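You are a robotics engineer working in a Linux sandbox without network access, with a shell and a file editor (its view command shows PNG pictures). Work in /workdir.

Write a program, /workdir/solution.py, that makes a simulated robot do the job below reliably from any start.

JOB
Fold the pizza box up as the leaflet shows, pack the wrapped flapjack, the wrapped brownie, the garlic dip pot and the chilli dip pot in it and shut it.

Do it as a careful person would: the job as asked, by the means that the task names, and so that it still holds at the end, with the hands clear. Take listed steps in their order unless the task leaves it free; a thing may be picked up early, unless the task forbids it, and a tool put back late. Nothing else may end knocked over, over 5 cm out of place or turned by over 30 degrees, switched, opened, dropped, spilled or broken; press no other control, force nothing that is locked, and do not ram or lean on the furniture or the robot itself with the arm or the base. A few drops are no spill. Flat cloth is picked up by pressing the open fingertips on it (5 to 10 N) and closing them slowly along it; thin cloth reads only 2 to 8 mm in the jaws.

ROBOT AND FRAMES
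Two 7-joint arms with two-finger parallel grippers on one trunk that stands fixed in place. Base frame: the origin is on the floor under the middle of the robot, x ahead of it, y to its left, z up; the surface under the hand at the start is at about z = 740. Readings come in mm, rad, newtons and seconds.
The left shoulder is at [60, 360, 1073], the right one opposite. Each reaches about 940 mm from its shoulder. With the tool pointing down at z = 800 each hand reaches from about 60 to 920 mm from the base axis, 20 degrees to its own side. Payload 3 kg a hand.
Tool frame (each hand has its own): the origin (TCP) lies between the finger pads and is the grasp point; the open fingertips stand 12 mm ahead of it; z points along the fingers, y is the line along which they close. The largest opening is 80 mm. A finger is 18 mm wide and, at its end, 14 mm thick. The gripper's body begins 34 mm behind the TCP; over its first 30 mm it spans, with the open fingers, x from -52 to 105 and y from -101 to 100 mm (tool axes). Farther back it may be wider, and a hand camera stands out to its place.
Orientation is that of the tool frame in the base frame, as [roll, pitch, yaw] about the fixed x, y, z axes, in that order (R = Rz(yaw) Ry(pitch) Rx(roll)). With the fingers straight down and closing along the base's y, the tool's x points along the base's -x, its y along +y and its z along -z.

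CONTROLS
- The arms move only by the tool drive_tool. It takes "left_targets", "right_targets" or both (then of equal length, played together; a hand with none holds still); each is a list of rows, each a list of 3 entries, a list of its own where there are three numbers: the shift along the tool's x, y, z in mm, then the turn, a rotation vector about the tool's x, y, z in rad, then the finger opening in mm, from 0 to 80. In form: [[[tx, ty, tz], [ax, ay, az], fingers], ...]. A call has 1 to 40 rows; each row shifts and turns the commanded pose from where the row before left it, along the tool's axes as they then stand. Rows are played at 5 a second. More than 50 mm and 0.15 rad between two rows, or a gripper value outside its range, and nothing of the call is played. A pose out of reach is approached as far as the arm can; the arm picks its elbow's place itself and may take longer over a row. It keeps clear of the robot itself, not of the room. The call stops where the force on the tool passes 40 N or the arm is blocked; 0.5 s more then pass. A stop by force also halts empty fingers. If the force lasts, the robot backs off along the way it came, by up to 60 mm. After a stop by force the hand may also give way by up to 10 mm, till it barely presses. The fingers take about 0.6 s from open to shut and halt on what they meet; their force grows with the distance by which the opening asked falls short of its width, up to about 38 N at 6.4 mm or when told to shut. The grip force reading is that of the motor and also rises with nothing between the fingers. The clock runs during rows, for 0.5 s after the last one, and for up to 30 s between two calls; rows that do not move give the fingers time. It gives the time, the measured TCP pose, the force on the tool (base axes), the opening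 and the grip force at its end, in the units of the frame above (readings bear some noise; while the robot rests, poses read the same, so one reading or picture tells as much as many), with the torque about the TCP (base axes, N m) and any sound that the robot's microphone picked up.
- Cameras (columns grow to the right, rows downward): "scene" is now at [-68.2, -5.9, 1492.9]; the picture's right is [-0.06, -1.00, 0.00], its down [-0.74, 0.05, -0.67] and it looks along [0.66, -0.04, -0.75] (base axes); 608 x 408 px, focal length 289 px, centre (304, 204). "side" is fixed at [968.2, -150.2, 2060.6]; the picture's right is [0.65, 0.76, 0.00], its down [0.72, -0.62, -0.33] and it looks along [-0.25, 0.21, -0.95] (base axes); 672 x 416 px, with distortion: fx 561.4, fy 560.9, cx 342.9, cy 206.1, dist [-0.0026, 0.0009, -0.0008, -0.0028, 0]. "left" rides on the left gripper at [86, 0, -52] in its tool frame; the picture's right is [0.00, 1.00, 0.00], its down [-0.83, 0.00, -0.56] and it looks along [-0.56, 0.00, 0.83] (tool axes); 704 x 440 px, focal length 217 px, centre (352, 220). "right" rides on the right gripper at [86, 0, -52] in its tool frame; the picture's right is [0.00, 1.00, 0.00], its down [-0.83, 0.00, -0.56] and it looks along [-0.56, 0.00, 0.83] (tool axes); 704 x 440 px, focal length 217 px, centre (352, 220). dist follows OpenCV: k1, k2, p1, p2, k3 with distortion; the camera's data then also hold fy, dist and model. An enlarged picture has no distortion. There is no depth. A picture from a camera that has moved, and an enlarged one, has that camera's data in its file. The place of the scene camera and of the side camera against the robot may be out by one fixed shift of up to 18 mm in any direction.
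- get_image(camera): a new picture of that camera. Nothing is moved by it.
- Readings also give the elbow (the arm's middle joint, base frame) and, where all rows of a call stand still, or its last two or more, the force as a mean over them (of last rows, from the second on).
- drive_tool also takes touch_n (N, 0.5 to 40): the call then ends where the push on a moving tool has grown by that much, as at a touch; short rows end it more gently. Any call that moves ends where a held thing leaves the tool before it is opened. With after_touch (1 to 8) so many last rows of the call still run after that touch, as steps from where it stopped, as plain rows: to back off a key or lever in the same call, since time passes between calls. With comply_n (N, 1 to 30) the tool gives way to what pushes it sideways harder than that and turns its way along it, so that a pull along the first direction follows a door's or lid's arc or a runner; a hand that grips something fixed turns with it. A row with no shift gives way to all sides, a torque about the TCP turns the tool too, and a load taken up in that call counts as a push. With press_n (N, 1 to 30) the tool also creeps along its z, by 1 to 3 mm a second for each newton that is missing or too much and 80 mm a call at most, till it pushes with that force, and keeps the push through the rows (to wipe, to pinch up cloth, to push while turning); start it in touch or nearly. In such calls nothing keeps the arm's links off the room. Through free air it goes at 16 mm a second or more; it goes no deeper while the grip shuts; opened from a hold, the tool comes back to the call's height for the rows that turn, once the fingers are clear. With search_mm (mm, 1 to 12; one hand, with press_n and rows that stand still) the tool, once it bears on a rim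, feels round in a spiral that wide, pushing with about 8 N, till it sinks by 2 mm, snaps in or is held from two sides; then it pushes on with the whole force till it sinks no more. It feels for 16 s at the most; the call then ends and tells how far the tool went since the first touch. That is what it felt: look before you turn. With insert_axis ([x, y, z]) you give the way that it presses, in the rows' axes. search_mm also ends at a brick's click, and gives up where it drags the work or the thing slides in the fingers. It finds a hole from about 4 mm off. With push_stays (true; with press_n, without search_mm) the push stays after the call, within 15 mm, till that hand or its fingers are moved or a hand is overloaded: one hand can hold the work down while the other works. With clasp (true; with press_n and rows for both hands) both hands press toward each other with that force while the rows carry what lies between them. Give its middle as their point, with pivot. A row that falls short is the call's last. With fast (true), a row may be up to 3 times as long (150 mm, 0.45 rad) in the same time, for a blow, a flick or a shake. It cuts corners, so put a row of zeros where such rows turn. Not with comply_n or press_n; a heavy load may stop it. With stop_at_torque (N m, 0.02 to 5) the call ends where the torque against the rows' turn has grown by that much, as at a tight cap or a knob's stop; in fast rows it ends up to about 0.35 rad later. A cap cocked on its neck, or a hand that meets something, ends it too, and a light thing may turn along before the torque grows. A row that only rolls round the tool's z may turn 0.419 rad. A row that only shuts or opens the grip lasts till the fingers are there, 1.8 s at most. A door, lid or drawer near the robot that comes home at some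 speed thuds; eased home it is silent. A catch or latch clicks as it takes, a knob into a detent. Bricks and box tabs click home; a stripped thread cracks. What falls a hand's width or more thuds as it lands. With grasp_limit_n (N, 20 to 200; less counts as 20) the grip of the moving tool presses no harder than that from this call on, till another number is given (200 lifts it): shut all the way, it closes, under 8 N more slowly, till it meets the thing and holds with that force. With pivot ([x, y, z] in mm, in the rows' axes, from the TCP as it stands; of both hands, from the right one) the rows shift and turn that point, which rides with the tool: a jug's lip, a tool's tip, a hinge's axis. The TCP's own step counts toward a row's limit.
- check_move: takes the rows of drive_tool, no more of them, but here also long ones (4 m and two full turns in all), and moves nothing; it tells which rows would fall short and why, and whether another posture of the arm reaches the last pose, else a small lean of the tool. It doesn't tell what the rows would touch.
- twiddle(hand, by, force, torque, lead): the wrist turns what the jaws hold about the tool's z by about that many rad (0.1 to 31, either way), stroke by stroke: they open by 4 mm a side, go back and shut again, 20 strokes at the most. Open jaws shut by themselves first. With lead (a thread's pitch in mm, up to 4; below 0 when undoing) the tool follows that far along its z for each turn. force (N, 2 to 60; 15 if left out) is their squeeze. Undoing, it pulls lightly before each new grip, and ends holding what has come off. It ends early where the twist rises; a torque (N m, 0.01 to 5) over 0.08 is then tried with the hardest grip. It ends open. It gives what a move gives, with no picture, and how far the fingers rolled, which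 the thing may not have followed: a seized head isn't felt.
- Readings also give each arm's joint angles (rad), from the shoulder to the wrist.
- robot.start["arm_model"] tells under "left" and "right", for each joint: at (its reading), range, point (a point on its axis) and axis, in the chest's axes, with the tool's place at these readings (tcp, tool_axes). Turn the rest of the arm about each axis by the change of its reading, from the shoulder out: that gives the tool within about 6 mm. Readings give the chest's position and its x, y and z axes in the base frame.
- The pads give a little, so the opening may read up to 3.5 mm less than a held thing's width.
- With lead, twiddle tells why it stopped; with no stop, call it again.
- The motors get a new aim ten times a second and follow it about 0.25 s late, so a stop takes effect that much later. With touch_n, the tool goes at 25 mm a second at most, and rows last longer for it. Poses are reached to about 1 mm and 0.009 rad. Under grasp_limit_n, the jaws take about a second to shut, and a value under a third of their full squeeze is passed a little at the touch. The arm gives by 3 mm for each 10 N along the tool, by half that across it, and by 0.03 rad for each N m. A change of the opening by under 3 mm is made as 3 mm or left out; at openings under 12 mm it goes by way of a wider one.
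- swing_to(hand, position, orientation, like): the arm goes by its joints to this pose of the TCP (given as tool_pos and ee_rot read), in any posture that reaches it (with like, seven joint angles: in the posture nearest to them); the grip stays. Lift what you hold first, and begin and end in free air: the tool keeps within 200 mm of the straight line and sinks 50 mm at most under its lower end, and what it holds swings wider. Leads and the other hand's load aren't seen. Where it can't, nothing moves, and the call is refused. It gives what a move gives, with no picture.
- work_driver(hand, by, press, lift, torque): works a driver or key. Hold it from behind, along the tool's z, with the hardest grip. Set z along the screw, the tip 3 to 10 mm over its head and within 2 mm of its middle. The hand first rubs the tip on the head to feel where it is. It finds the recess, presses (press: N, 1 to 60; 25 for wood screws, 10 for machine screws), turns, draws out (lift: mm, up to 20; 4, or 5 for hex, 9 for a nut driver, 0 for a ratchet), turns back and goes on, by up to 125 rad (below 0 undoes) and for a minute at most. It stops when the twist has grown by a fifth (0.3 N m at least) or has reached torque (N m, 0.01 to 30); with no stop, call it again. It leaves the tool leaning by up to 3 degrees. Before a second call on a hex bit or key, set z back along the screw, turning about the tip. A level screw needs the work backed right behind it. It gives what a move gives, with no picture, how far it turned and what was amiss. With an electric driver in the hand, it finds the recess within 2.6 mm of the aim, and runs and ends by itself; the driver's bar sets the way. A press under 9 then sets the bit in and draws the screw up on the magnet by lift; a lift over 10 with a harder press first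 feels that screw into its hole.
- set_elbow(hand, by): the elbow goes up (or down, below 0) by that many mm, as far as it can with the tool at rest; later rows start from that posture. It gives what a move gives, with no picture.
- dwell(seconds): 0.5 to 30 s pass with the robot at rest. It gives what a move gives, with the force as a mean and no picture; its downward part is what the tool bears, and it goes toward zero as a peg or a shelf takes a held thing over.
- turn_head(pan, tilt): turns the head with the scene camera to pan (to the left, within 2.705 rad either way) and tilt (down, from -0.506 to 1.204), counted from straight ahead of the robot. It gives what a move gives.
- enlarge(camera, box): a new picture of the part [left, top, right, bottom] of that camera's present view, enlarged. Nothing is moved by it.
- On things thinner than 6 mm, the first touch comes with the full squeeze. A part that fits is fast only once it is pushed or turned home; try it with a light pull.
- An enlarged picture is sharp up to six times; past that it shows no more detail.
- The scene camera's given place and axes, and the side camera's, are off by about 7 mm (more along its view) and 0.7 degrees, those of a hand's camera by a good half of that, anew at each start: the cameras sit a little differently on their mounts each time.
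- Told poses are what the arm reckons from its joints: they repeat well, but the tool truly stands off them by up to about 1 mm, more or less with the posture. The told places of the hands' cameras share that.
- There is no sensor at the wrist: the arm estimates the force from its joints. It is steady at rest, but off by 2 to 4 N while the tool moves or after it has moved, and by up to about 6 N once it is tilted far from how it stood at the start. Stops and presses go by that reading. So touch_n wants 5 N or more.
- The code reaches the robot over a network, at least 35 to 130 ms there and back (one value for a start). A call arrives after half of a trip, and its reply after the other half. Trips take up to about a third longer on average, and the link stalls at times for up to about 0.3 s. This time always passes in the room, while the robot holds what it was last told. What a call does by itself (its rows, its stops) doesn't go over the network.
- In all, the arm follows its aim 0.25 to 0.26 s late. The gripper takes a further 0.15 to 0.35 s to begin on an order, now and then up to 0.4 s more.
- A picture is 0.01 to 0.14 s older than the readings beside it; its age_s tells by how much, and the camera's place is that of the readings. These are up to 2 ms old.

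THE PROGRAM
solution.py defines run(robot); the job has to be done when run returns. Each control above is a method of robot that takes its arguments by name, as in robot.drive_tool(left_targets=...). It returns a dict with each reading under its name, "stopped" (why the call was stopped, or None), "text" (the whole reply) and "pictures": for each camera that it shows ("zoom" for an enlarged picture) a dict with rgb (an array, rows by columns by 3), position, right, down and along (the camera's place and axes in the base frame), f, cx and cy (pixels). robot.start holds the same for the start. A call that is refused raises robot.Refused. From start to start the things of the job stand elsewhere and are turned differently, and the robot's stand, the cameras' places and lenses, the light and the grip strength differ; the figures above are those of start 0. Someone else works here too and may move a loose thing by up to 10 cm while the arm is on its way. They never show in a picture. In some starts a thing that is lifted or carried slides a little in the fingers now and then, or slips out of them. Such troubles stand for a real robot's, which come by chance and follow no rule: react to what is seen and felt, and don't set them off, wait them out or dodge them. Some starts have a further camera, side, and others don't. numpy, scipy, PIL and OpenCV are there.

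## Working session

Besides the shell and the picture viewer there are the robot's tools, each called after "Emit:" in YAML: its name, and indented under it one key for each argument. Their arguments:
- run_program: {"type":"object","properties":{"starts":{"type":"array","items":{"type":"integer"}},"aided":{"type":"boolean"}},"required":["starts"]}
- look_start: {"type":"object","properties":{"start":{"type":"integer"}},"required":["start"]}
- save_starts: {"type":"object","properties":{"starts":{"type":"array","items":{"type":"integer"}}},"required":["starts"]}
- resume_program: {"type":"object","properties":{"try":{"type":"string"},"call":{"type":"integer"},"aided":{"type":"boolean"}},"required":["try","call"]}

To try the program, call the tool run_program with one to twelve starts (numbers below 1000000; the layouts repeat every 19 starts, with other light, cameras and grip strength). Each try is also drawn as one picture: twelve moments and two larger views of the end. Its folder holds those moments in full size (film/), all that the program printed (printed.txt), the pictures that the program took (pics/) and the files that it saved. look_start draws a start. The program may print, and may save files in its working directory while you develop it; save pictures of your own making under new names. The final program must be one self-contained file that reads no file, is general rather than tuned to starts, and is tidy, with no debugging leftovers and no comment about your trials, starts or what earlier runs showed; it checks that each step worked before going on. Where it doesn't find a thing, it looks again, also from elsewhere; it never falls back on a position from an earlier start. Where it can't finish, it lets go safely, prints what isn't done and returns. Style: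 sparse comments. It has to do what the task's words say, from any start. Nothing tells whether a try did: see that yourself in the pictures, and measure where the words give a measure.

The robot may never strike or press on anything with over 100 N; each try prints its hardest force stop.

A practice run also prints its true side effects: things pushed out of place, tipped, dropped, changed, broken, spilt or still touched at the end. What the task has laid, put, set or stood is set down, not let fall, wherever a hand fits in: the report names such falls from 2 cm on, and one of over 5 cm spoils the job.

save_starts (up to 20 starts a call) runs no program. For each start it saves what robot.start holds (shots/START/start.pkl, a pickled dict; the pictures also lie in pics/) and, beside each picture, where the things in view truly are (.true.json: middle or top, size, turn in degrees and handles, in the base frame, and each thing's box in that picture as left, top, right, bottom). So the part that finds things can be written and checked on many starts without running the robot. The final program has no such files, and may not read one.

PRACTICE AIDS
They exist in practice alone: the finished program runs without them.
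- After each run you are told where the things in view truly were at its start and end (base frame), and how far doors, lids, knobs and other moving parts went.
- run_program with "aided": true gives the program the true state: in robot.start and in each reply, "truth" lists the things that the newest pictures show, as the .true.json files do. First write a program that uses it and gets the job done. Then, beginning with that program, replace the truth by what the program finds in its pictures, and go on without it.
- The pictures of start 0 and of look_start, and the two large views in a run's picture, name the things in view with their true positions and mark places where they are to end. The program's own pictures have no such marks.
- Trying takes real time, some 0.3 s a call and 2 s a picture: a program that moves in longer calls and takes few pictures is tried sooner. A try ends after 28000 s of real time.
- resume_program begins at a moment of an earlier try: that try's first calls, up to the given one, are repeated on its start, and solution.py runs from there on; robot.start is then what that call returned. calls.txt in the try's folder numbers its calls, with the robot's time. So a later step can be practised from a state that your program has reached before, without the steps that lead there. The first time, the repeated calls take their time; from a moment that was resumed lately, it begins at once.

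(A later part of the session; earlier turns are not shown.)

```bash
cd /workdir && cat src/f_job.py
```

```text
GRIP_HEIGHT = 6  # of the fingertips over the food's underside
CARRY_HEIGHT, SHUT_HEIGHT = 55, 49  # of the fingertips over the table
FINGERS = np.array([(x * (8.7 + .04 * k), y * (14 + .22 * k), -k) for x in (1, -1) for y in (1, -1) for k in (0, 24)])


def at_edge(hinge, side, angle, radius, lean=0, rise=0):
    """The corner of an open pad on the free edge of a side, as that swings about the hinge's y."""
    tip = radius * cos(angle), 0, radius * sin(angle) + rise
    return hinge(tip, rot_y(lean) @ down(-10 * side), 80, (-8.5, -40 * side, 12))


def within(low, high):
    return lambda *angles: low < min(angles) and max(angles) < high


class Grip(NamedTuple):
    frame: Frame
    heading: float
    shift: float  # from the middle of the food, along it
    room: float


class Job(Bench):
    def ease_side(self, side):
        """One hand holds the side down; the other lifts the rest of the blank by its far edge."""
        arms, holder, worker = self.arms, *HANDS[::side]
        far = self.angle(('side', -side))
        outward, inward = [self.box.sub(91.5 * side, -72, 90 + turn * side) for turn in (-90, 90)]

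        def holding(z):
            return outward((17, 5 * side, z), down(0, 12, 90 * side), 0)

        def arc(angle, depth, rise=0):
            feed, lean = (angle / 10, -angle / 3) if far <= 5 else (0, angle / 4)
            return at_edge(inward, -side, angle, 183 + 39.3 * cos(far) - depth - feed, lean, rise)
        self.approach({holder: holding(11), worker: arc(0, -12, 12)})
        arms.press([holder], 18)
        depth = 6 if far > 5 else 10
        arms.go({worker: [arc(0, -6, 4), arc(0, -5, -1), arc(0, depth, -1)]}, step=5)
        if far <= 5:
            depth = arms.bear(worker, partial(arc, 1), depth, 15)
        top = 35 if far > 5 else 33
        arms.go({worker: [arc(a, depth) for a in (2, 3.5, *np.linspace(5, top, 12))]})
        arms.wait(3)
        arms.go({worker: [arc(a, depth) for a in (29, 24, 19, 15, 11, 8)] + [arc(7, 0), arc(7, -12)]}, step=15)
        arms.go({holder: [holding(16)]}, step=3)
        self.expect({('side', side): 10})

    def raise_side(self, side):
        """One hand holds the base; the other bends the side well over, so that it springs back upright."""
        arms, worker, holder = self.arms, *HANDS[::side]
        start, hinge = min(self.angle(('side', side)), 90), self.box.sub(91.5 * side, -72, 90 - 90 * side)

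        def beside(depth, above=0):
            return at_edge(hinge, side, 0, 39.3 * cos(start) - depth, 0, max(1.5, 39.3 * sin(start) - 6) + above)

        def arc(angle, depth=0):
            radius, lean, rise = [np.interp(angle, (18, 26, 34, 43, 52, 62), values) for values in (
                (39 - depth, 39 - depth, 39 - depth, 37 - depth / 2, 35, 32.3),
                (0, 2, 6, 11, 16, 20), (-5, -6, -6, -6, -6, 0))]
            return at_edge(hinge, side, angle, radius, lean, rise)
        self.approach({holder: hinge((-116, 0, 11), down(180, 18), 0), worker: beside(-12, 10)})
        arms.press([holder], 18)
        arms.go({worker: [beside(-6)]}, step=5)
        depth = arms.bear(worker, beside, 6, 12) if start < 20 else 4
        arms.go({worker: [arc(a, depth) for a in (18, 26, 34, 43, 52, *np.linspace(62, 148, 8)) if a > start + 3]})
        for top in range(152, 173, 4):
            arms.go({worker: [arc(top)] + STILL * 2})
            if arms.load(worker) > 19:
                break
        arms.wait(4)
        arms.go({worker: [arc(a) for a in np.linspace(top - 15, 65, 4)] + [at_edge(hinge, side, 46, 54, 20)]})
        self.expect({('side', side): 90, ('front ear', side): -28, ('back ear', side): -28})

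    def fold_ears(self, ear):
        arms, end = self.arms, 1 if ear == 'back ear' else -1
        worker, holder = HANDS[::end]
        starts = {side: min(-25, self.angle((ear, side))) for side in (1, -1) if self.angle((ear, side)) < 65}
        first = max(starts)

        def pushing(side, angle, gap=0):
            turn = end * side
            rotation = down(90 * turn, 10)
            along, out = vec(-sin(angle), turn * cos(angle), 0), vec(cos(angle), turn * sin(angle), 0)
            tip = (6, 0, 16) + 33 * along + (1.4 + gap - (FINGERS @ rotation.T @ out).min()) * out
            return self.box.sub(91.5 * side, 93.3 * end, 90 - 90 * side)(tip, rotation, 0)
        self.approach({holder: self.box((0, -55 * end, 10), down(-90 * end, 12), 0),
                       worker: pushing(first, starts[first], 8)})
        arms.press([holder], 12)
        for side, start in starts.items():
            if side != first:
                arms.travel({worker: pushing(side, start, 8)}, 65)
            arms.go({worker: [pushing(side, a) for a in np.linspace(start + 10, 154, 10)]})
            arms.wait(4)
            arms.go({worker: [pushing(side, a, gap) for a, gap in ((135, 0), (110, 0), (85, 3))]})
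            self.expect({(ear, side): 90})

    def tip_over(self, tip, rotation, crease, angle, **holder):
        """Pinches a wall and tips the box over a crease of its base, which bends that crease against the table."""
        def tipped(a, sink=0):
            frame = self.box.hinged(vec(0, crease, CARD / 2), rot_x(-np.sign(crease) * a))
            p, goal, _ = frame(tip, rotation)
            return p - (0, 0, sink), goal, None
        self.approach({'left': self.box(tip, rotation, 36), **holder})
        self.pinch('left', tipped(0))
        if holder:
            self.arms.press(holder, 12)
        angles = np.linspace(0, angle, int(angle / 7) + 2)
        self.arms.go({'left': [tipped(a, 1) for a in angles[1:]]})
        self.arms.wait(3)
        self.arms.go({'left': [tipped(a) for a in angles[-2::-1]] + [(None, None, 36)] + STILL})

    def ease_front(self):
        self.tip_over((92, 55, 14), down(90, 20), -96.5, 34, right=self.box((0, -113, 12), down(270, 20), 0))
        self.expect({'front': 15})

    def hold_base(self, goal):
        self.approach({'left': self.box((30, 62, 11), down(90, 18), 0), 'right': goal})
        self.arms.press(['left'], 18)

    def raise_front(self):
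        wide, start = 83.5, self.angle('front')

        def pushing(x, z):
            return self.box.sub(-20, -96.5, -90)((x, 0, z), down(0, 7), 0, (-8.7, 0, 12))

        def arc(angle, gap=-4):
            return pushing(wide * cos(angle) + gap, max(6, wide * sin(angle) - 16))
        self.hold_base(pushing(wide * cos(start) + 12, 14 + wide * sin(start) / 2))
        self.arms.go({'right': [arc(start, 8), *map(arc, np.linspace(start, 75, 9)), pushing(0, 68)]}, step=8)
        self.arms.wait(2)
        self.arms.go({'right': [pushing(38, 65), pushing(68, 65), pushing(74, 100)]}, step=15)
        self.expect({'front': 46})

    def on_front(self, out, z, opening, lean=0, finger=1):
        """The tip of a pad (1 the inner, -1 the outer, 0 midway) in line with one of the front wall's tabs."""
        return self.box.sub(-49, -96.5, -90)((out, 0, z), down(-90, lean, 0), opening, (0, finger * opening / 2, 12))

    def roll_front(self):
        """The back of one finger stands the wall up and tips it over; the jaws then close on it."""
        arms, pad, start, curled = self.arms, self.on_front, self.angle('front'), self.angle('inner') > 20

        def edge(angle, gap=0):
            return pad(83.5 * cos(angle) + 14 + gap, 83.5 * sin(angle) - 11, 50)

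        def back(angle, gap=0):
            return pad(39 * cos(angle) + 1.4 + gap, 39 * sin(angle) - 6, 80, 18, -1)

        def curling(angle):
            out, lean = -6.8 - 32.5 * cos(angle) - 1.4 * sin(angle), np.interp(angle, (0, 65), (12, 0))
            z = 40.5 - 32.5 * sin(angle) + 1.4 * cos(angle) - np.interp(angle, (55, 75), (3, 0))
            return pad(out, z, (2.5 - out + 3 * (angle < 20)) / cos(lean), lean)
        self.hold_base(back(start, 12) if curled else edge(start, 12))
        if curled:
            arms.go({'right': [*map(back, np.linspace(start, 92, 4)), pad(1, 34, 46, 18, -1)] + STILL}, step=7)
        else:
            arms.go({'right': [*map(edge, np.linspace(start, 68, 3)), pad(30, 77, 50), pad(15, 81, 50)]}, step=10)
            way = [pad(14 - 41 * sin(a) + 1.4 * cos(a), 40.5 + 41 * cos(a) + 1.4 * sin(a), 50, a / 6)
                   for a in (10, 20, 30, 40, 48, 55)]
            arms.go({'right': way + [pad(-31, 55, 50, 12), pad(-39.5, 40, 50, 12)]}, step=7)
        self.expect({'front': 52, 'top': 55, 'inner': 45})
        for angle in (15, 30, 45, 55, 65, 75):
            arms.go({'right': [curling(angle)]}, step=6)
            if arms.load('right') > 28:
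                raise Trouble('the wall jams')
            if angle == 30:
                arms.go({'left': arms.up('left', 60) + [self.box((30, 220, 100), down(90, 18))]})
        self.latch_tabs()

    def latch_tabs(self):
        """Pinches the double wall and rocks it: outward frees tabs that jam on the base, inward clicks them home."""
        arms = self.arms

        def astride(lean, opening=0, z=11):
            return self.on_front(-3.4 + lean / 14, z, opening, lean, 0)
        arms.clicks = 0
        arms.go({'right': [astride(0)] + STILL * 6})
        for lean in (-4, -8, -12, 12, 0, -6, -12, -16, 16, 0, -8, -14, -20):
            arms.go({'right': [astride(lean)] + STILL * 2})
            if arms.clicks > 1:
                self.expect({'front': 89.5, 'top': 80, 'inner': 99})
                break
        opening = 30 if arms.clicks > 1 else 70
        arms.go({'right': [astride(0, opening)] + STILL * 2 + [astride(0, opening, 55)]})

    def raise_back(self):
        self.tip_over((0, -93.1, 16), down(180), 96.5, 90)
        self.expect({'back': 32})

    def on_lid(self, x, y, opening, **angles):
        """The left hand in line with the lid's flap, with these angles at the creases."""
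        return self.box.bent(angles).panels['flap']((x, y, CARD / 2), rot_x(-90) @ down(180), opening)

    def fold_wing(self, side):
        """The left hand holds the lid up; a finger of the right one pushes the wing over and flat."""
        arms, rest = self.arms, self.angle('back')
        held = next((a for a in (36, 40, 44) if spare_reach(*at_wing(a), self.box.place[None]) > 20), 48)

        def holding(y, opening, back=rest):
            return self.on_lid(50 * side, y, opening, back=back, flap=0)

        def pad(x, z):
            lid = self.box.bent({'back': held}).panels['lid']
            return lid((side * (86.5 + x), 270, CARD / 2 + z), down(-90, 15, 90 - 90 * side), 80, (0, -40 * side, 12))

        def edge(a, push):
            return pad(31.5 * cos(a) - 2.1 - push * cos(15), 31.5 * sin(a) - 7.7 + push * sin(15))

        def face(a, radius=25):
            return pad(radius * cos(a) + 1.4 * sin(a), radius * sin(a) - 1.4 * cos(a))
        self.approach({'left': holding(385, 50), 'right': pad(50, 70)})
        arms.go({'left': [holding(305, 50)]})
        self.pinch('left', holding(305, 0))
        arms.go({'left': [holding(305, 0, a) for a in np.linspace(rest, held, 5)[1:]]})
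        arms.go({'right': [edge(0, -8)]})
        arms.go({'right': [edge(0, 0), edge(0, 3)] + STILL}, step=4)
        arms.go({'right': [edge(a, 3) for a in (4, 8, 16, 24, 24, 34, 46, 58, 70, 70)]
                 + [face(a) for a in (90, 105, 120, 135, 150, 160)]})
        for z in (4, -1, -4, -7, -10):
            arms.go({'right': [pad(-24, z)] + STILL})
            if arms.load('right') > 14:
                break
        arms.wait(1)
        arms.go({'right': [face(160), face(135), face(110), face(85, 27), pad(15, 45), pad(15, 80)]})
        arms.go({'left': [holding(305, 0, a) for a in np.linspace(held, rest, 5)[1:]]
                 + [(None, None, 50)] + STILL + [holding(385, 50)]})
        self.expect({('wing', side): 98})

    def fold_flap(self):
        """Bends it part of the way only: it has to spring against the front wall to keep the lid shut."""
        arms, start = self.arms, self.angle('flap')
        self.approach({'left': self.on_lid(0, 385, 40)})
        arms.go({'left': [self.on_lid(0, 330.3, 40)]})
        self.pinch('left', self.on_lid(0, 330.3, 0))
        arms.go({'left': [self.on_lid(0, 330.3, 0, flap=a) for a in np.linspace(start, 112, 15)[1:]]})
        arms.wait(4)
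        arms.go({'left': [self.on_lid(0, 330.3, 0, flap=a) for a in np.linspace(112, 66, 7)[1:]]
                 + [(None, None, 24)] + STILL + [self.on_lid(0, 380, 24, flap=66)]})
        self.expect({'flap': 64})

    def grip(self, name):
        """Bars are taken across, pots from any side, so that the fingers keep clear of other food and the walls."""
        item, (length, width) = self.food[name], FOOD[name].size
        fingers = [(x, side * (width / 2 + y), 0) for x in (-10, 0, 10) for y in (7, 16, 26) for side in (1, -1)]

        def option(heading, shift):
            frame = Frame(item.origin, rot_z(heading - 180)).sub(shift, 0)
            tips = frame.point(fingers)
            gaps = [-FOOD[key].depth(FOOD[key].size, *other.local(tips).T[:2]).max()
                    for key, other in self.food.items() if key != name]
            walls = ((np.abs(self.box.local(tips)[:, :2]).max(1) - 91) * (-1 if self.in_box(item) else 1)).min() - 4
            return Grip(frame, heading, shift, min(10, walls, *gaps))
        if FOOD[name].round:
            options = [option(heading, 0) for heading in range(170, 351, 5)]
        else:
            options = [option(260 + wrap(item.yaw - 260, 180), shift) for shift in np.linspace(-.3, .3, 13) * length]
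        return max(options, key=lambda grip: grip.room - abs(grip.heading - 250) / 30 - abs(grip.shift) / 5)

    def spot(self, name):
        x, y, yaw = FOOD[name].spot
        return Frame(self.box.point((x, y, CARD)), self.box.axes @ rot_z(yaw))

    def in_place(self, name):
        """While more is to come it has to keep to its spot; after that, only clear of the wings and the flap."""
        item, food, spot = self.food[name], FOOD[name], self.spot(name)
        if self.outside():
            return max(norm(item.origin - spot.origin), np.ptp(food.size) * abs(sin(item.yaw - spot.yaw))) < 8
        rim = self.box.point(np.pad(patch((-77, 77, -79, 94)), ((0, 0), (0, 1))))
        return food.depth(food.size, *item.local(rim).T[:2]).max() < 0

    def track(self, name):
        """Brings the right hand over it and makes sure of its place."""
        for _ in range(4):
            item = self.see_food(name, self.food[name], self.grip(name).heading)
            steady = item is not None and norm((item.origin - self.food[name].origin)[:2]) < 12
            self.food[name] = item or self.find_food(name)
            if steady:
                return
        raise Trouble('it is not where it was')

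    def pick_up(self, place, width):
        arms = self.arms

        def above(z):
            return place((0, 0, z), down(180), width + 14)
        arms.go({'right': [above(70), above(50)] + STILL}, step=15)
        arms.go({'right': [above(GRIP_HEIGHT)] + STILL}, step=15, touch_n=10)
        arms.go({'right': [(None, None, 0)] + STILL * 2}, grasp_limit_n=20)
        if not width - 16 < arms.opening('right') < width + 5:
            raise Trouble('it is not in the jaws')

    def set_down(self, place, width):
        """Lowers the food until something bears it, and opens past its widest part: a pot may be held under its rim."""
        arms = self.arms

        def at(z):
            return place((0, 0, GRIP_HEIGHT + z), down(180))
        arms.travel({'right': at(0)}, CARRY_HEIGHT, land=False)
        arms.go({'right': [at(13)] + STILL * 2}, step=15)
        free = arms.force('right')[2]
        for z in (8, 4, 0):
            arms.go({'right': [at(z)] + STILL * 2})
            if arms.force('right')[2] - free > 6:
                break
        arms.go({'right': [(None, None, width + 8)] + STILL * 2})
        arms.go({'right': [at(40), at(80)]}, step=25, grasp_limit_n=200)

    def nudge(self, name):
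        """Draws food that lies too near a wall toward its spot, with a fingertip on its top."""
        arms, item = self.arms, self.food[name]
        way = (self.spot(name).origin - item.origin) * (1, 1, 0)
        way *= min(1, 25 / norm(way))
        self.approach({'right': ROOM(item.origin + (0, 0, FOOD[name].height + 6 - TABLE), down(250), 0)})
        arms.press(['right'], 5)
        arms.go({'right': [(arms.aim['right'][0] + way, None, None)] + STILL}, step=4)
        arms.go({'right': arms.up('right', 85)})

    def stow(self, name):
        arms, width = self.arms, FOOD[name].size[1]
        self.track(name)
        grip = self.grip(name)
        if grip.room < -6 and self.in_box(self.food[name]):
            self.nudge(name)
            raise Trouble('it lay too near a wall')
        goal = self.spot(name).sub(grip.shift, 0)
        self.pick_up(grip.frame, width)
        try:
            arms.go({'right': arms.up('right', CARRY_HEIGHT)}, step=15)
            arms.travel({'right': goal((0, 0, 0), down(180))}, CARRY_HEIGHT, land=False)
            self.glance(HANDS)
            self.set_down(goal, width)
        except Trouble:
            arms.wait(1.5)
            if arms.grip['right'] == 0 and arms.opening('right') > 30:
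                self.set_down(grip.frame, width)
            raise
        self.food[name] = self.spot(name)
        self.track(name)
        if not self.in_place(name):
            raise Trouble('it does not lie in its place')

    def outside(self):
        return [name for name, item in self.food.items() if not self.in_box(item)]

    def pack(self, name):
        """Packs it, but first what leaves the fingers no room beside it."""
        for key in [key for key in self.outside() if key != name] + [name]:
            self.track(key)
        while not self.in_place(name):
            self.stow(max([name, *self.outside()], key=lambda key: min(3, self.grip(key).room)))

    def count_food(self):
        for name in FOOD:
            self.pack(name)

    def lid_pose(self, back, lid, y, lean, opening=0, shift=0):
        """The left hand's forward finger on the outside of the lid, with these angles at the creases."""
        box, outer = self.box, 14 * (90 - lid > lean)
        spot = box.local(box.bent({'back': back, 'lid': lid}).panels['lid'].point((0, y + outer * (opening > 0), 0)))
        return box(spot + (0, shift, 0), down(180, lean, 90), opening, (0, -opening / 2 - outer, 12))

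    def tucking(self, y, z=50):
        return self.box((0, y, z), down(270, np.interp(y, (-82, -60), (20, 27))), 0, (-8.7, 0, 12))

    def lower_lid(self):
        """The left hand brings the lid down while the right one first holds the box, then tucks the flap in."""
        arms, tucking, back, lid = self.arms, self.tucking, self.angle('back'), self.angle('lid')
        near, far = 205.6, 135.6 + 90 / sin(max(lid, 32))

        def wall(opening):
            return self.box((-91.5, -58, 24), down(270, 18), opening)

        def behind(back, lid, lean, y=far):
            return self.lid_pose(back, lid, y, lean)

        def astride(lid, lean=26, shift=3):
            return self.lid_pose(90, lid, near, lean, 80, shift)

        def bring(angle, tries):
            """The arm gives, so it is aimed further until its reading shows the lid at this angle."""
            aim, finger = angle, (0, -40, 12)
            for _ in range(tries):
                arms.go({'left': [astride(aim)] + STILL * 2}, step=5)
                lag = (Frame(*arms.pose('left')).point(finger) - Frame(*astride(angle)[:2]).point(finger))[2] / 1.2
                if lag < .8:
                    return True
                aim += min(lag, 3)
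        self.approach({'left': self.lid_pose(back + 3, lid, 400, 30), 'right': wall(20)})
        self.pinch('right', wall(0))
        arms.go({'left': [behind(back - 8, lid, 53, 350), behind(back - 8, lid, 53)]})
        arms.go({'left': [behind(a, lid, np.interp(a, (40, 90), (53, 45))) for a in np.linspace(back, 90, 9)]
                 + [behind(90, a, 45) for a in np.linspace(lid, max(lid, 32), 5)[1:]]})
        lid = max(lid, 32) + 3
        arms.go({'left': [behind(90, lid - 2, 42, .84 * far + .16 * near), behind(90, lid - 1, 38, (far + near) / 2),
                          self.lid_pose(90, lid, near, 34, 40), astride(lid, 32, 0)] + STILL}, step=20)
        arms.go({'right': [wall(20)] + STILL})
        arms.go({'right': [self.box((-91.5, -72, 70), down(270, 20)), self.box((-60, -190, 80), down(270, 20), 0),
                           tucking(-160, 60)]})
        arms.go({'left': [astride(a, np.interp(a, (35, 60), (32, 26)), np.interp(a, (35, 70), (0, 3)))
                          for a in np.linspace(lid, 75, 8)[1:]]})
        if not bring(78.5, 3):
            raise Trouble('the lid does not come down')
        arms.go({'right': [tucking(-115)]})
        arms.go({'right': [tucking(-82)]}, step=5)
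        if not bring(83, 5):
            arms.go({'left': [astride(65)]}, step=5)
            raise Trouble('the flap does not go in')
        arms.go({'right': [tucking(-100), tucking(-120, 75)]}, step=12)
        arms.go({'right': [tucking(-60, 84), tucking(-60, 66)]})
        arms.go({'right': [tucking(-60, SHUT_HEIGHT)]}, step=4)
        arms.go({'left': [astride(65, shift=12), self.box((0, 120, 130), down(180, 25, 90))]})

    def shut_lid(self):
        if self.angle('back') + self.angle('lid') < 165:
            self.lower_lid()
        else:
            self.approach({'right': self.tucking(-60, 85)})
            self.arms.go({'right': [self.tucking(-60, SHUT_HEIGHT)]}, step=4)
        self.arms.wait(3)
        self.arms.go({'right': [self.tucking(-60, 60)]}, step=4)
        self.expect({'back': 87, 'lid': 93, 'flap': 86})

    def steps(self):
        """Each step: its name, the room it needs, its action, the creases it bends and a test of their angles."""
        both = ('first', 1), ('second', -1)
        return [
            *[(f'{name} side eased', FOR_SIDES, partial(self.ease_side, side), [('side', side)], within(6, 105))
              for name, side in both],
            *[(f'{name} side up', FOR_SIDES, partial(self.raise_side, side), [('side', side)], within(78, 105))
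              for name, side in both],
            *[(f'{ear}s in', FOR_WALLS, partial(self.fold_ears, ear), [(ear, 1), (ear, -1)], within(65, 180))
              for ear in ('back ear', 'front ear')],
            ('front wall eased', FOR_WALLS, self.ease_front, ['front'], within(5, 100)),
            ('front wall up', FOR_WALLS, self.raise_front, ['front'], within(33, 100)),
            ('front wall rolled over', FOR_WALLS, self.roll_front, ['front'], within(80, 100)),
            ('back wall up', FOR_LID, self.raise_back, ['back'], within(24, 100)),
            *[(f'{name} wing in', FOR_LID, partial(self.fold_wing, side), [('wing', side)], within(75, 125))
              for name, side in both],
            ('flap in', FOR_LID, self.fold_flap, ['flap'], within(45, 100)),
            *[(f'{name} packed', FOR_LID, partial(self.pack, name)) for name in FOOD],
            ('food counted', FOR_LID, self.count_food),
            ('lid shut', FOR_LID, self.shut_lid, ['back', 'lid'], lambda back, lid: back > 78 and back + lid > 173),
        ]

    def carry_out(self, name, needs, action, creases=(), test=None):
        """Tries the step until the cameras show that it has worked. Steps without creases check themselves."""
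        for _ in range(4):
            try:
                self.settle(needs)
                action()
                if not creases:
                    return True
            except Trouble as trouble:
                print(f'{name}: {trouble}')
                self.let_go()
            self.survey(*creases)
            if creases and test(*map(self.angle, creases)):
                return True
        return False

    def clear_blank(self):
        cover, home = covered(self.calibrate(), self.box), self.box.origin
        for _ in range(5):
            try:
                if len(cover) < 8 or not self.uncover(cover, home):
                    return
            except Trouble as trouble:
                print(f'clearing the blank: {trouble}')
                self.let_go()
            cover = covered(self.calibrate(), self.box)
        raise Trouble('something lies on the blank')

    def start(self):
        self.clear_blank()
        for name in FOOD:
            self.find_food(name)
        self.survey()


def run(robot):
    job = Job(robot)
    steps = job.steps()
    try:
        job.start()
        while steps and job.carry_out(*steps[0]):
            del steps[0]
    except Lost as thing:
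        print(f'Cannot find {thing}.')
    except (Trouble, robot.Refused) as trouble:
        print(f'Stopped: {trouble}')
    if steps:
        job.let_go()
        print('Not done: ' + ', '.join(step[0] for step in steps))
    else:
        print('The box is folded, packed and shut.')
```

```bash
cd /workdir && cat src/a_base.py src/d_plan.py; cat F2 build S R; cat over.py | head -120
```

```text
"""Folds the pizza box as the leaflet shows, packs the four sides and shuts it.

Lengths are in mm, angles in degrees. The box frame has its origin under the middle of the
base, x across the box, y toward the lid and z up.
"""
import re
from contextlib import suppress
from functools import partial
from itertools import zip_longest
from typing import NamedTuple

import cv2
import numpy as np
from numpy.linalg import norm
from scipy.spatial.transform import Rotation

TABLE = 740.0
HANDS = ('left', 'right')
HEADING = {'left': 115, 'right': 245}  # where the hand camera stands with the wrist mid-range
TIP = (0, 0, 12)
STILL = [(None, None, None)]


class Trouble(Exception):
    """A step did not go as planned."""


class Lost(Exception):
    """A thing cannot be found."""


def vec(*values):
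    return np.array(values, float)


def sin(a):
    return np.sin(np.radians(a))


def cos(a):
    return np.cos(np.radians(a))


def wrap(a, span=360):
    return (a + span / 2) % span - span / 2


def rot_x(a):
    return np.array([[1, 0, 0], [0, cos(a), -sin(a)], [0, sin(a), cos(a)]])


def rot_y(a):
    return np.array([[cos(a), 0, sin(a)], [0, 1, 0], [-sin(a), 0, cos(a)]])


def rot_z(a):
    return np.array([[cos(a), -sin(a), 0], [sin(a), cos(a), 0], [0, 0, 1]])


def turned(rotvec):
    return Rotation.from_rotvec(rotvec).as_matrix()


def turn_between(start, end):
    return Rotation.from_matrix(start.T @ end).as_rotvec()


def down(head, lean=0, toward=None):
    """Fingers down, camera on the side `head`, wrist leaning to the side `toward`."""
    toward = head if toward is None else toward
    return rot_z(toward) @ rot_y(lean) @ rot_z(head - toward) @ np.diag([1., -1, -1])


class Frame:
    def __init__(self, origin, axes):
        self.origin, self.axes = np.asarray(origin, float), axes
        self.yaw = np.degrees(np.arctan2(axes[1, 0], axes[0, 0]))

    @staticmethod
    def flat(x, y, yaw, z=TABLE):
        return Frame((x, y, z), rot_z(yaw))

    @property
    def place(self):
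        return vec(*self.origin[:2], self.yaw)

    def point(self, p):
        return self.origin + np.asarray(p, float) @ self.axes.T

    def local(self, p):
        return (np.asarray(p, float) - self.origin) @ self.axes

    def sub(self, x, y, yaw=0):
        return Frame(self.point((x, y, 0)), self.axes @ rot_z(yaw))

    def hinged(self, pivot, rotation):
        """This frame after a turn about one of its points."""
        return Frame(self.point(pivot - rotation @ pivot), self.axes @ rotation)

    def __call__(self, p, rotation, opening=None, at=TIP):
        """The waypoint that puts the tool's point `at` on the point p of this frame."""
        rotation = self.axes @ rotation
        return self.point(p) - rotation @ np.asarray(at, float), rotation, opening


ROOM = Frame.flat(0, 0, 0)


class Arms:
    """Drives the hands through waypoints (position, rotation, opening); None keeps a value."""

    def __init__(self, robot):
        self.robot, self.reading, self.clicks = robot, robot.start, 0
        self.aim = {h: self.pose(h) for h in HANDS}
        self.grip = {h: float(np.clip(self.opening(h), 0, 80)) for h in HANDS}

    def pose(self, hand):
        rotation = Rotation.from_euler('xyz', self.reading[hand + '_ee_rot']).as_matrix()
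        return vec(*self.reading[hand + '_tool_pos']), rotation

    def tip(self, hand):
        position, rotation = self.pose(hand)
        return position + rotation @ TIP

    def force(self, hand):
        return vec(*self.reading.get(hand + '_mean force', self.reading[hand + '_ft_force']))

    def load(self, hand):
        return norm(self.force(hand))

    def opening(self, hand):
        return self.reading[hand + '_opening']

    def wait(self, seconds):
        self.reading = self.robot.dwell(seconds=seconds)

    def spread(self, ways, step):
        """One waypoint for each row; the hands reach their n-th waypoints together."""
        rows = {hand: [(*self.aim[hand], self.grip[hand])] for hand in ways}
        for stage in zip_longest(*ways.values(), fillvalue=STILL[0]):
            legs = {}
            for hand, goal in zip(ways, stage):
                p, rotation, _ = last = rows[hand][-1]
                q, end, grip = [old if new is None else new for old, new in zip(last, goal)]
                legs[hand] = p, rotation, q - p, turn_between(rotation, end), float(np.clip(grip, 0, 80))
            n = 1 + int(max(max(norm(leg[2]) / step, norm(leg[3]) / .145) for leg in legs.values()) - 1e-6)
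            for hand, (p, rotation, shift, turn, grip) in legs.items():
                rows[hand] += [(p + shift * k, rotation @ turned(turn * k), grip) for k in np.arange(1, n + 1) / n]
        return {hand: way[1:] for hand, way in rows.items()}

    def go(self, ways, step=45, **options):
        """Plays the ways together. Raises Trouble where a hand is stopped or falls short."""
        rows, targets = self.spread(ways, step), {}
        for hand, way in rows.items():
            targets[hand + '_targets'] = [
                [((q - p) @ rotation).tolist(), turn_between(rotation, end).tolist(), grip]
                for (p, rotation, *_), (q, end, grip) in zip([self.aim[hand], *way], way[:40])]
        self.reading = self.robot.drive_tool(**targets, **options)
        text, stopped = self.reading['text'], self.reading['stopped'] or ''
        self.clicks += sum(line.count('click') for line in text.split('\n') if line.startswith('heard'))
        played = min(40, len(way))
        for hand, way in rows.items():
            *self.aim[hand], self.grip[hand] = way[played - 1]
        short = re.search(r'out of reach.*?row (\d+).*short by ([\d.]+) mm and ([\d.]+) rad', text)
        if stopped or short:
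            idle = {hand: [(*self.aim[hand], None)] * len(way) for hand in HANDS if hand not in ways}
            self.aim.update({hand: self.pose(hand) for hand in (HANDS if stopped else ways)})
            if 'left the tool' in stopped and self.grip['left' if 'left hand' in stopped else 'right']:
                played = min(played, int(re.search(r'row (\d+)', stopped)[1])) - 1
                rows.update(idle)
            elif not stopped and float(short[2]) < 3 and float(short[3]) < .1:
                played = int(short[1])
            else:
                raise Trouble(stopped or 'a pose is out of reach')
        if played < len(way):
            self.go({hand: way[played:] for hand, way in rows.items()}, step, **options)

    def up(self, hand, height):
        p, rotation = self.aim[hand]
        rise = max(0, TABLE + height - (p + rotation @ TIP)[2])
        return [(p + (0, 0, rise * k), rotation, None) for k in (.4, 1)]

    def travel(self, goals, height, land=True):
        """Lifts the hands, takes them across, turning each wrist the way it can go, and lowers them."""
        ways = {}
        for hand, (goal, end, opening) in goals.items():
            way = self.up(hand, height)
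            p, rotation, _ = way[-1]
            over = goal + (0, 0, max(0, TABLE + height - (goal + end @ TIP)[2]))
            a, b = [HEADING[hand] + wrap(np.degrees(np.arctan2(r[0, 1], -r[1, 1])) - HEADING[hand])
                    for r in (rotation, end)]
            half = rotation @ turned(turn_between(rotation, end) / 2) if abs(a - b) < 120 else down((a + b) / 2)
            ways[hand] = way + [((p + over) / 2, half, opening), (over, end, opening)]
            ways[hand] += [(goal + (over - goal) * k, end, opening) for k in (.2, .06, 0)] * land
        self.go(ways)
        for hand in () if land else goals:
            (p, rotation), (q, end) = self.aim[hand], self.pose(hand)
            if norm(p - q) > 3 or norm(turn_between(rotation, end)) > .03:
                self.aim[hand] = q, end

    def untwist(self, hand):
        """Brings the elbow back on top if the arm has wound itself up."""
        joints, (p, rotation) = self.reading[hand + '_joint angles'], self.aim[hand]
        twist = max(abs(joints[0] - joints[2]) / 2, abs(joints[4]))
        if twist > .8 or abs(joints[1] * joints[2]) > .25 or joints[5] < 0:
            with suppress(self.robot.Refused):
                self.reading = self.robot.swing_to(
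                    hand=hand, position=p.tolist(), orientation=Rotation.from_matrix(rotation).as_euler('xyz').tolist(),
                    like=[0, 0, 0, 2.2, 0, .9, joints[6]])
                self.aim[hand] = self.pose(hand)

    def press(self, hands, newtons):
        """Lowers hands that hover just over the card until each pushes with that force."""
        def lowered(hand, by):
            return self.aim[hand][0] - (0, 0, by), self.aim[hand][1], None
        free = {h: self.force(h)[2] for h in hands}
        self.go({h: [lowered(h, by) for by in np.linspace(3, 5 + newtons / 3, 3 + int(newtons / 5))] + STILL * 2
                 for h in hands}, step=5)
        for _ in range(6):
            lack = {h: newtons + free[h] - self.force(h)[2] for h in hands}
            if max(map(abs, lack.values())) < 3.5:
                return
            self.go({h: [lowered(h, np.clip(lack[h] / 2.6, -4, 4))] + STILL * 2 for h in hands})
        raise Trouble('no firm touch')

    def bear(self, hand, pose, depth, newtons):
        """Goes to pose(depth), and deeper, until the hand pushes sideways with that force; returns the depth."""
        for _ in range(4):
            self.go({hand: [pose(depth)] + STILL * 2}, step=5)
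            lack = newtons - norm(self.force(hand)[:2])
            if lack < 2:
                return depth
            depth += min(3.5, lack / 1.2)
        raise Trouble('no hold on the edge')


def patch(*rectangles):
    """Points round rectangles that are given as (least x, most x, least y, most y)."""
    return np.vstack([border(((a, c), (b, c), (b, d), (a, d)), 12)[:, :2] for a, b, c, d in rectangles])


class Needs(NamedTuple):
    """What some work needs around the box, in the box frame."""
    bare: np.ndarray  # nothing may stand here
    low: np.ndarray  # nothing taller than the food may stand here
    borne: np.ndarray  # this has to lie on the table
    reach: list  # hand, fingertip, rotation
    yaws: tuple = (-180, 0, 180)  # least, best, most


def at_wing(back):
    """The farthest pose of the right hand at a wing, with the back wall at this angle."""
    return 'right', rot_x(back) @ (85, 174, -8) + (0, 96.5, 0), rot_x(back) @ down(270, 15, 0)


LID_FLAT = (-119, 119, 135, 349)
FOR_SIDES = Needs(
    patch((-131, 131, -145, 140), (-93, 93, -183, 0), LID_FLAT, (-178, 178, -190, -55)),
    patch((-245, 245, -210, -10), (-225, 225, 0, 70)),
    patch((-178, 178, -190, 135)),
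    [('right', (-25, -72, 3), down(180, 18)), ('right', (-143, -112, 0), down(190)),
     ('right', (-65, -115, 16), down(190, 20, 180))],
    (60, 85, 135))
FOR_WALLS = Needs(
    patch((-138, 138, -150, 150), (-93, 93, -183, 0), LID_FLAT, (-45, 5, -215, 0)),
    patch((-230, 230, -190, 190), (-120, 80, -300, 0)),
    patch((-95, 95, -215, 135)),
    [('right', (0, -55, 3), down(270, 12)), ('right', (130, -130, 16), down(270, 10)),
     ('right', (67, -69, 16), down(270, 10)), ('right', (-49, -80, 45), down(180)),
     ('left', (-135, 125, 65), down(90, 10)), ('left', (-67, 69, 65), down(90, 10))],
    (-15, 15, 45))
FOR_LID = Needs(
    patch((-110, 110, -115, 135), LID_FLAT, (-55, 30, 135, 425)),
    patch((-200, 110, -290, 0)),
    patch((-95, 95, -100, 140)),
    [at_wing(46), ('right', (39, 42, 9), down(270)), ('right', (-36, 57, 9), down(260)),
     ('left', (0, 270, 190), rot_x(-42) @ down(180))],
    (-10, 5, 45))


def placed(points, places):
    """The points of the box frame as they lie for each of the places."""
    x, y, yaw = places.T[..., None]
    return x + cos(yaw) * points[:, 0] - sin(yaw) * points[:, 1], y + sin(yaw) * points[:, 0] + cos(yaw) * points[:, 1]


def spare_reach(hand, tip, rotation, places):
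    """How much of the arm's length is to spare at this pose, for each place of the box."""
    wrist = tip - 219 * rotation[:, 2]
    x, y = placed(np.array([wrist, tip]), places)
    arm = np.c_[x[:, 0], y[:, 0], np.full(len(x), TABLE + wrist[2])] - SHOULDER[hand]
    axis = np.c_[np.diff(x), np.diff(y), np.full(len(x), tip[2] - wrist[2])] / 219
    stretch = np.hypot((arm * axis).sum(1), norm(np.cross(arm, axis), axis=1) - 88)
    return np.minimum(712 - stretch, stretch - 260)


class Table:
    """A map of what stands on the table besides the box."""

    def __init__(self):
        self.taken = np.zeros(GRID.shape[:2], bool)
        self.by_food = np.zeros(GRID.shape[:2], bool)

    def update(self, view, box, food):
        shade = [prism(solid[:, :2], TABLE, solid[:, 2].max()) for solid in box.solids()]
        known = ~grown(view.from_above(view.clear * ~view.mask(shade)) < .99, 4)
        light = np.log(view.rgb[..., 1])
        steep = np.hypot(cv2.Sobel(light, -1, 1, 0), cv2.Sobel(light, -1, 0, 1)) / 8
        odd = (np.abs(cv2.GaussianBlur(view.hue, (0, 0), 1)).max(2) > .11) | (light < -1) | (steep > .07)
        self.taken[known] = view.from_above(odd)[known] > .5
        for item in food:
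            self.by_food |= norm(GRID[..., :2] - item.origin[:2], axis=2) < 105
        near = (GRID[..., 0] < 450) & (abs(GRID[..., 1]) < 230)
        self.edge = GRID[(self.taken & near).sum(1) > .7 * near.sum(1).max(), 0, 0].max(initial=200)
        _, parts, sizes, _ = cv2.connectedComponentsWithStats(np.uint8(self.taken & (GRID[..., 0] > self.edge + 30)))
        things = (parts > 0) & (sizes[parts, cv2.CC_STAT_AREA] > 25)
        self.room = [CELL * (cv2.distanceTransform(np.uint8(~m), cv2.DIST_L2, 5)
                             - cv2.distanceTransform(np.uint8(m), cv2.DIST_L2, 5))
                     for m in (things, things & ~self.by_food)]

    def margin(self, needs, places):
        """The least room to spare, for each place of the box."""
        margins = [spare_reach(*pose, places) for pose in needs.reach]
        for points, room in zip((needs.bare, needs.low), self.room):
            cells = [((v - v0) / CELL).round().astype(int).clip(0, n - 1)
                     for v, v0, n in zip(placed(points, places), GRID[0, 0], room.shape)]
            margins.append(room[tuple(cells)].min(1))
        least, _, most = needs.yaws
        return np.min([*margins, placed(needs.bare, places)[0].min(1) - 180,
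                       placed(needs.borne, places)[0].min(1) - self.edge,
                       20 + 4 * np.minimum(places[:, 2] - least, most - places[:, 2])], 0)

    def better_place(self, needs, box):
        """Where the box should go for this work; None if it may stay."""
        least, best, most = needs.yaws
        places = np.mgrid[400:700:10, 0:380:10, least:most + 1:5].reshape(3, -1).T
        margin, here = self.margin(needs, places), self.margin(needs, box.place[None])[0]
        if here > min(10, margin.max() - 6):
            return None
        effort = norm(places[:, :2] - box.place[:2], axis=1) / 40 + abs(places[:, 2] - best) / 5
        goal = places[np.argmax(np.minimum(margin, 35) - effort)]
        return goal if (abs(goal - box.place) > (8, 8, 3)).any() else None

    def route(self, box, goal, reach=()):
        """Places that lead the box to the goal past the other things."""
        outline = np.vstack([box.local(frame.point(np.c_[BORDERS[name][::3, :2], BORDERS[name][::3, 0] * 0]))
                             for name, frame in box.panels.items()])[:, :2]
        share = np.linspace(0, 1, 13)[:, None]
        bows = np.mgrid[-120:121:20, -120:121:20, :1].reshape(3, -1).T
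        routes = box.place + share * (*(goal - box.place)[:2], wrap(goal[2] - box.yaw)) + \
            4 * share * (1 - share) * bows[:, None]
        margin = self.margin(Needs(outline, outline[:1], FOR_LID.borne, reach, (-999, 0, 999)), routes.reshape(-1, 3))
        cost = (np.clip(25 - margin, 0, None) ** 2).reshape(len(bows), -1).sum(1) + norm(bows, axis=1)
        return routes[cost.argmin()]

    def press_points(self, route):
        """Two fingertip poses with which the hands can slide the flat blank along the route."""
        spots = [(x, y, 10) for x in (-70, -35, 0, 35, 70) for y in range(-165, 300, 30)]
        spots = vec(*spots, *[(x, y, 10) for x in (-110, 110) for y in range(-75, 76, 30)])
        x, y = placed(spots, route)
        left, right = [np.minimum([spare_reach(hand, spot, down(0), route).min() for spot in spots],
                                  x.min(0) - self.edge - 30) for hand in HANDS]
        dx, dy = x[:, :, None] - x[:, None], y[:, :, None] - y[:, None]
        heading = np.degrees(np.arctan2(dy, dx))
        merit = np.min(np.broadcast_arrays(left[:, None], right, np.hypot(dx, dy)[0] - 205,
                                           3 * (heading.min(0) - 40), 3 * (155 - heading.max(0))), 0)
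        i, j = np.unravel_index(merit.argmax(), merit.shape)
        heading = heading[0, i, j] - route[0, 2]
        return {'left': (spots[i], down(heading)), 'right': (spots[j], down(heading + 180))}
#!/bin/bash
(for n in 0 1 2 3 4 5 6 7 8 9; do python3 fake2.py $n | awk -v k=${1:-3} '/^!!/{if(c++<k)print;next}{print}'; done > /tmp/a.txt & for n in 10 11 12 13 14 15 16 17 18; do python3 fake2.py $n | awk -v k=${1:-3} '/^!!/{if(c++<k)print;next}{print}'; done > /tmp/b.txt; wait; cat /tmp/a.txt /tmp/b.txt | sed -E 's/<carry_out:[0-9]*//; s/first side up|back ears in|back wall up|hh,ha,aa,table//g; s/ +/ /g; s/\.([] ])/\1/g')
#!/usr/bin/env python3
"""./build            final
   ./build dev [until=STEP] [from=RUN:STEP]"""
import sys,glob,pickle,zlib,base64
s=''.join(open(f).read() for f in sorted(glob.glob('/workdir/src/[a-f]_*.py')))
if 'dev' in sys.argv:
    o=dict(a.split('=',1) for a in sys.argv[1:] if '=' in a); R=None
    if 'from' in o:
        run,step=o['from'].split(':'); d=sorted(glob.glob(f'/workdir/runs/{run}') or glob.glob(f'/workdir/runs/{run}*'))[0]
        S=pickle.loads(zlib.decompress(open(d+'/states.pkl','rb').read())); k=[k for k in S if k.startswith(step)][0]
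        R=base64.b64encode(zlib.compress(pickle.dumps((k,*S[k])))).decode(); print('resume',d[14:],'call',S[k][0],k)
    s+=open('/workdir/over.py').read()+f"UNTIL={o.get('until')!r}\nRESUME={R!r}\n"
    if 'extra' in o: s+=open(o['extra']).read()
compile(s,'solution.py','exec'); open('/workdir/solution.py','w').write(s)
#!/bin/bash
# ./S RUN [grep-pattern]  : summary lines of a run's log
for d in $(ls -d runs/$1 2>/dev/null || ls -d runs/$1*); do echo "--- $d"; grep -E "${2:-^####|==|##|STOP|PRINT|REFUSED|END|Trace|heard|reach}" $d/log.txt | sed -E 's/ +/ /g; s/\[ /[/g; s/ \]/]/g' | cut -c1-${W:-170}; done
#!/bin/bash
# ./R RUN from-pattern to-pattern : the full log between two patterns
sed -n "/$2/,/${3:-END}/p" $(ls -d runs/$1 2>/dev/null || ls -d runs/$1*)/log.txt | sed -E 's/ +/ /g; s/\[ /[/g; s/ \]/]/g' | cut -c1-${W:-200}


# ---------------- development overlay ----------------
import sys, pickle, base64, zlib, traceback, time
np.set_printoptions(precision=1, suppress=True, linewidth=250)
_LOG = open('log.txt', 'w')
_print = print
def log(*a):
    _LOG.write(' '.join(str(x) for x in a) + '\n'); _LOG.flush()
def print(*a):
    log('PRINT', *a); _print(*[str(x)[:110] for x in a])
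SH = {'left side': 'Ls', 'right side': 'Rs', 'left front ear': 'Lfe', 'right front ear': 'Rfe', 'left back ear': 'Lbe', 'right back ear': 'Rbe', 'front wall': 'Fw', 'wall top': 'Top', 'inner wall': 'In', 'back wall': 'Bw', 'lid': 'Lid', 'left lid wing': 'Lw', 'right lid wing': 'Rw', 'lid flap': 'Fl'}
KEY = {('side', -1): 'Ls', ('side', 1): 'Rs', ('front ear', -1): 'Lfe', ('front ear', 1): 'Rfe', ('back ear', -1): 'Lbe', ('back ear', 1): 'Rbe', 'front': 'Fw', 'top': 'Top', 'inner': 'In', 'back': 'Bw', 'lid': 'Lid', ('wing', -1): 'Lw', ('wing', 1): 'Rw', 'flap': 'Fl'}
class Spy:
    def __init__(s, robot):
        s.r, s.start, s.Refused, s.n, s.job, s.true, s.last, s.t = robot, robot.start, robot.Refused, 0, None, {}, {}, 0
        s.note(robot.start); s.changes()
    def note(s, r):
        s.t = r.get('t', s.t)
        for t in r.get('truth') or []:
            k = SH.get(t['name'][10:])
            if k: s.true[k] = t['now']
            elif t['name'] == 'pizza box': s.true['box'] = vec(*t['centre'], t['yaw'], t['tilt'])
            elif 't-shirt' in t['name']: s.true['tee'] = vec(*t['centre'])
            elif t['name'] in FOOD or t['name'] == 'green board': s.true[t['name']] = vec(*t['centre'], t['yaw'], t.get('tilt', 0))
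    def changes(s):
        o = []
        for k, v in s.true.items():
            if np.abs(v - s.last.get(k, 0)).max() > 1.5:
                s.last[k] = v; o.append(f"{k.replace('wrapped ', '').replace(' dip pot', '')}={v if np.isscalar(v) else v.astype(int)}")
        return ' '.join(o)
    def where(s):
        f, o = sys._getframe(2), []
        while f:
            if f.f_globals is globals() and f.f_code.co_name not in ('go', 'run', 'carry_out', 'w', '<listcomp>', '<dictcomp>', '_run'): o.append(f'{f.f_code.co_name}:{f.f_lineno}')
            f = f.f_back
        return '<'.join(o[:2])
    def __getattr__(s, name):
        def call(**kw):
            s.n += 1
            try: r = getattr(s.r, name)(**kw)
            except s.Refused as e:
                log(f'[{s.n}] REFUSED', name, s.where(), e); raise
            s.note(r)
            if name in ('drive_tool', 'dwell', 'swing_to'):
                B, o = s.job.box, []
                for h in HANDS:
                    F = vec(*r.get(h + '_mean force', r[h + '_ft_force'])) @ B.axes
                    if h + '_targets' in kw or kw.get('hand') == h:
                        R = Rotation.from_euler('xyz', r[h + '_ee_rot']).as_matrix()
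                        o.append(f"{h[0]}{B.local(r[h + '_tool_pos'] + R @ TIP).round().astype(int)}F{F.round().astype(int)}o{r[h + '_opening']:.0f}" + (f"g{r[h + '_finger_force']:.0f}" if r[h + '_finger_force'] > 3 else ''))
                    elif norm(F) > 7: o.append(f'({h[0]}F{F.round().astype(int)})')
                if name == 'swing_to': o.append(str(np.round(r[kw['hand'] + '_joint angles'], 1)))
                extra = [l for l in r['text'].split('\n') if l and not l.startswith(('t:', 'left_', 'right_', 'chest', 'head', 'left joints', 'right joints', 'stops so far'))]
                log(f"[{s.n} {s.t:.0f}] {s.where()}", *o, ('STOP ' + r['stopped'][:100]) if r['stopped'] else '', extra or '', s.changes())
            return r
        return call
def _err(j):
    t = j.robot.true.get('box')
    return '' if t is None else f'err {np.r_[(j.box.origin - t[:3])[:2], wrap(j.box.yaw - t[3])]}'
def _wrap(cls, name, after):
    f = getattr(cls, name)
    def w(j, *a, **k):
        try: r = f(j, *a, **k)
        except Exception as e:
            log(f'  ## {name} raised {type(e).__name__} {e}'); raise
        after(j, r, *a); return r
    setattr(cls, name, w)
AG = []
_agreement = agreement
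def agreement(views, box):
    AG.append(round(float(_agreement(views, box)), 2)); return AG[-1]
def _ag():
    o = list(AG); AG.clear(); return o
_wrap(Bench, 'calibrate', lambda j, r: log('  == calibrate', j.box.place, _err(j), _ag(), j.errors))
_covered = covered
def covered(views, box):
    c = _covered(views, box); log('  == covered', len(c), *((box.local(c).min(0), box.local(c).max(0)) if len(c) else ())); return c
_wrap(Bench, 'survey', lambda j, r, *c: log(f'  == survey @{j.robot.n}', j.box.place, _err(j), _ag(), *[f"{KEY[k]} {j.angle(k):.0f}/{j.robot.true.get(KEY[k])}" for k in c], j.robot.changes()))
_wrap(Bench, 'glance', lambda j, r, *c: log(f'  == glance @{j.robot.n}', _err(j), _ag(), j.robot.changes()))
def _food(j, r, name, *a):
    t = j.robot.true.get(name)
    log(f'  == food @{j.robot.n}', name, None if r is None else np.r_[r.origin, r.yaw], '' if t is None or r is None else f'err {np.r_[(r.origin - t[:3])[:2], wrap(r.yaw - t[3], 180)]}', SC)
    SC.clear()
SC = []
_match = match_food
def match_food(*a):
    r = _match(*a); SC.append(round(float(r[1]), 2)); return r
_wrap(Bench, 'find_food', _food); _wrap(Bench, 'see_food', _food)
_wrap(Table, 'better_place', lambda t, r, needs, box: r is not None and log('  == move to', r, 'margin', t.margin(needs, box.place[None]), '->', t.margin(needs, r[None]), 'edge', t.edge))
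VIEWS = {}
def _view(j, v, camera, *a):
    r = {k: x for k, x in j.arms.reading.items() if k.startswith(HANDS)}
    VIEWS[j.robot.n] = dict(camera=camera, reading=r, place=j.box.place, fold=j.box.fold, true=dict(j.robot.true), errors=dict(j.errors), white=v.white, where=j.robot.where(), food={k: f.place for k, f in j.food.items()})
    open('views.pkl', 'wb').write(pickle.dumps(VIEWS))
_wrap(Bench, 'view', _view)
_carry = Job.carry_out
def _dump(j):
    d = {k: v for k, v in j.__dict__.items() if k not in ('robot', 'arms', 'scene', 'box', 'table', 'food', 'start')}
    return dict(d=d, box=(j.box.place, j.box.fold), food={k: (v.origin, v.axes) for k, v in j.food.items()}, table=dict(j.table.__dict__))
def carry_out(j, name, *a):
    if name in SKIP: return True
    log(f'#### {name} @{j.robot.n} t={j.robot.t}')
    STATES[name] = (j.robot.n, _dump(j)); open('states.pkl', 'wb').write(zlib.compress(pickle.dumps(STATES)))
    if name == UNTIL: raise SystemExit
    return _carry(j, name, *a)
Job.carry_out = carry_out
STATES, SKIP = {}, []
_init = Job.__init__
def __init__(j, robot):
    _init(j, robot); robot.job = j
    if RESUME:
        name, n, st = pickle.loads(zlib.decompress(base64.b64decode(RESUME)))
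        robot.n = n; j.__dict__.update(st['d']); j.box = Box(*st['box']); j.table.__dict__.update(st['table'])
        j.food = {k: Frame(*v) for k, v in st['food'].items()}
        names = [s[0] for s in j.steps()]; SKIP.extend(names[:names.index(name)])
        j.start = lambda: setattr(j, 'scene', j.view('scene'))
Job.__init__ = __init__
_run = run
def run(robot):
```

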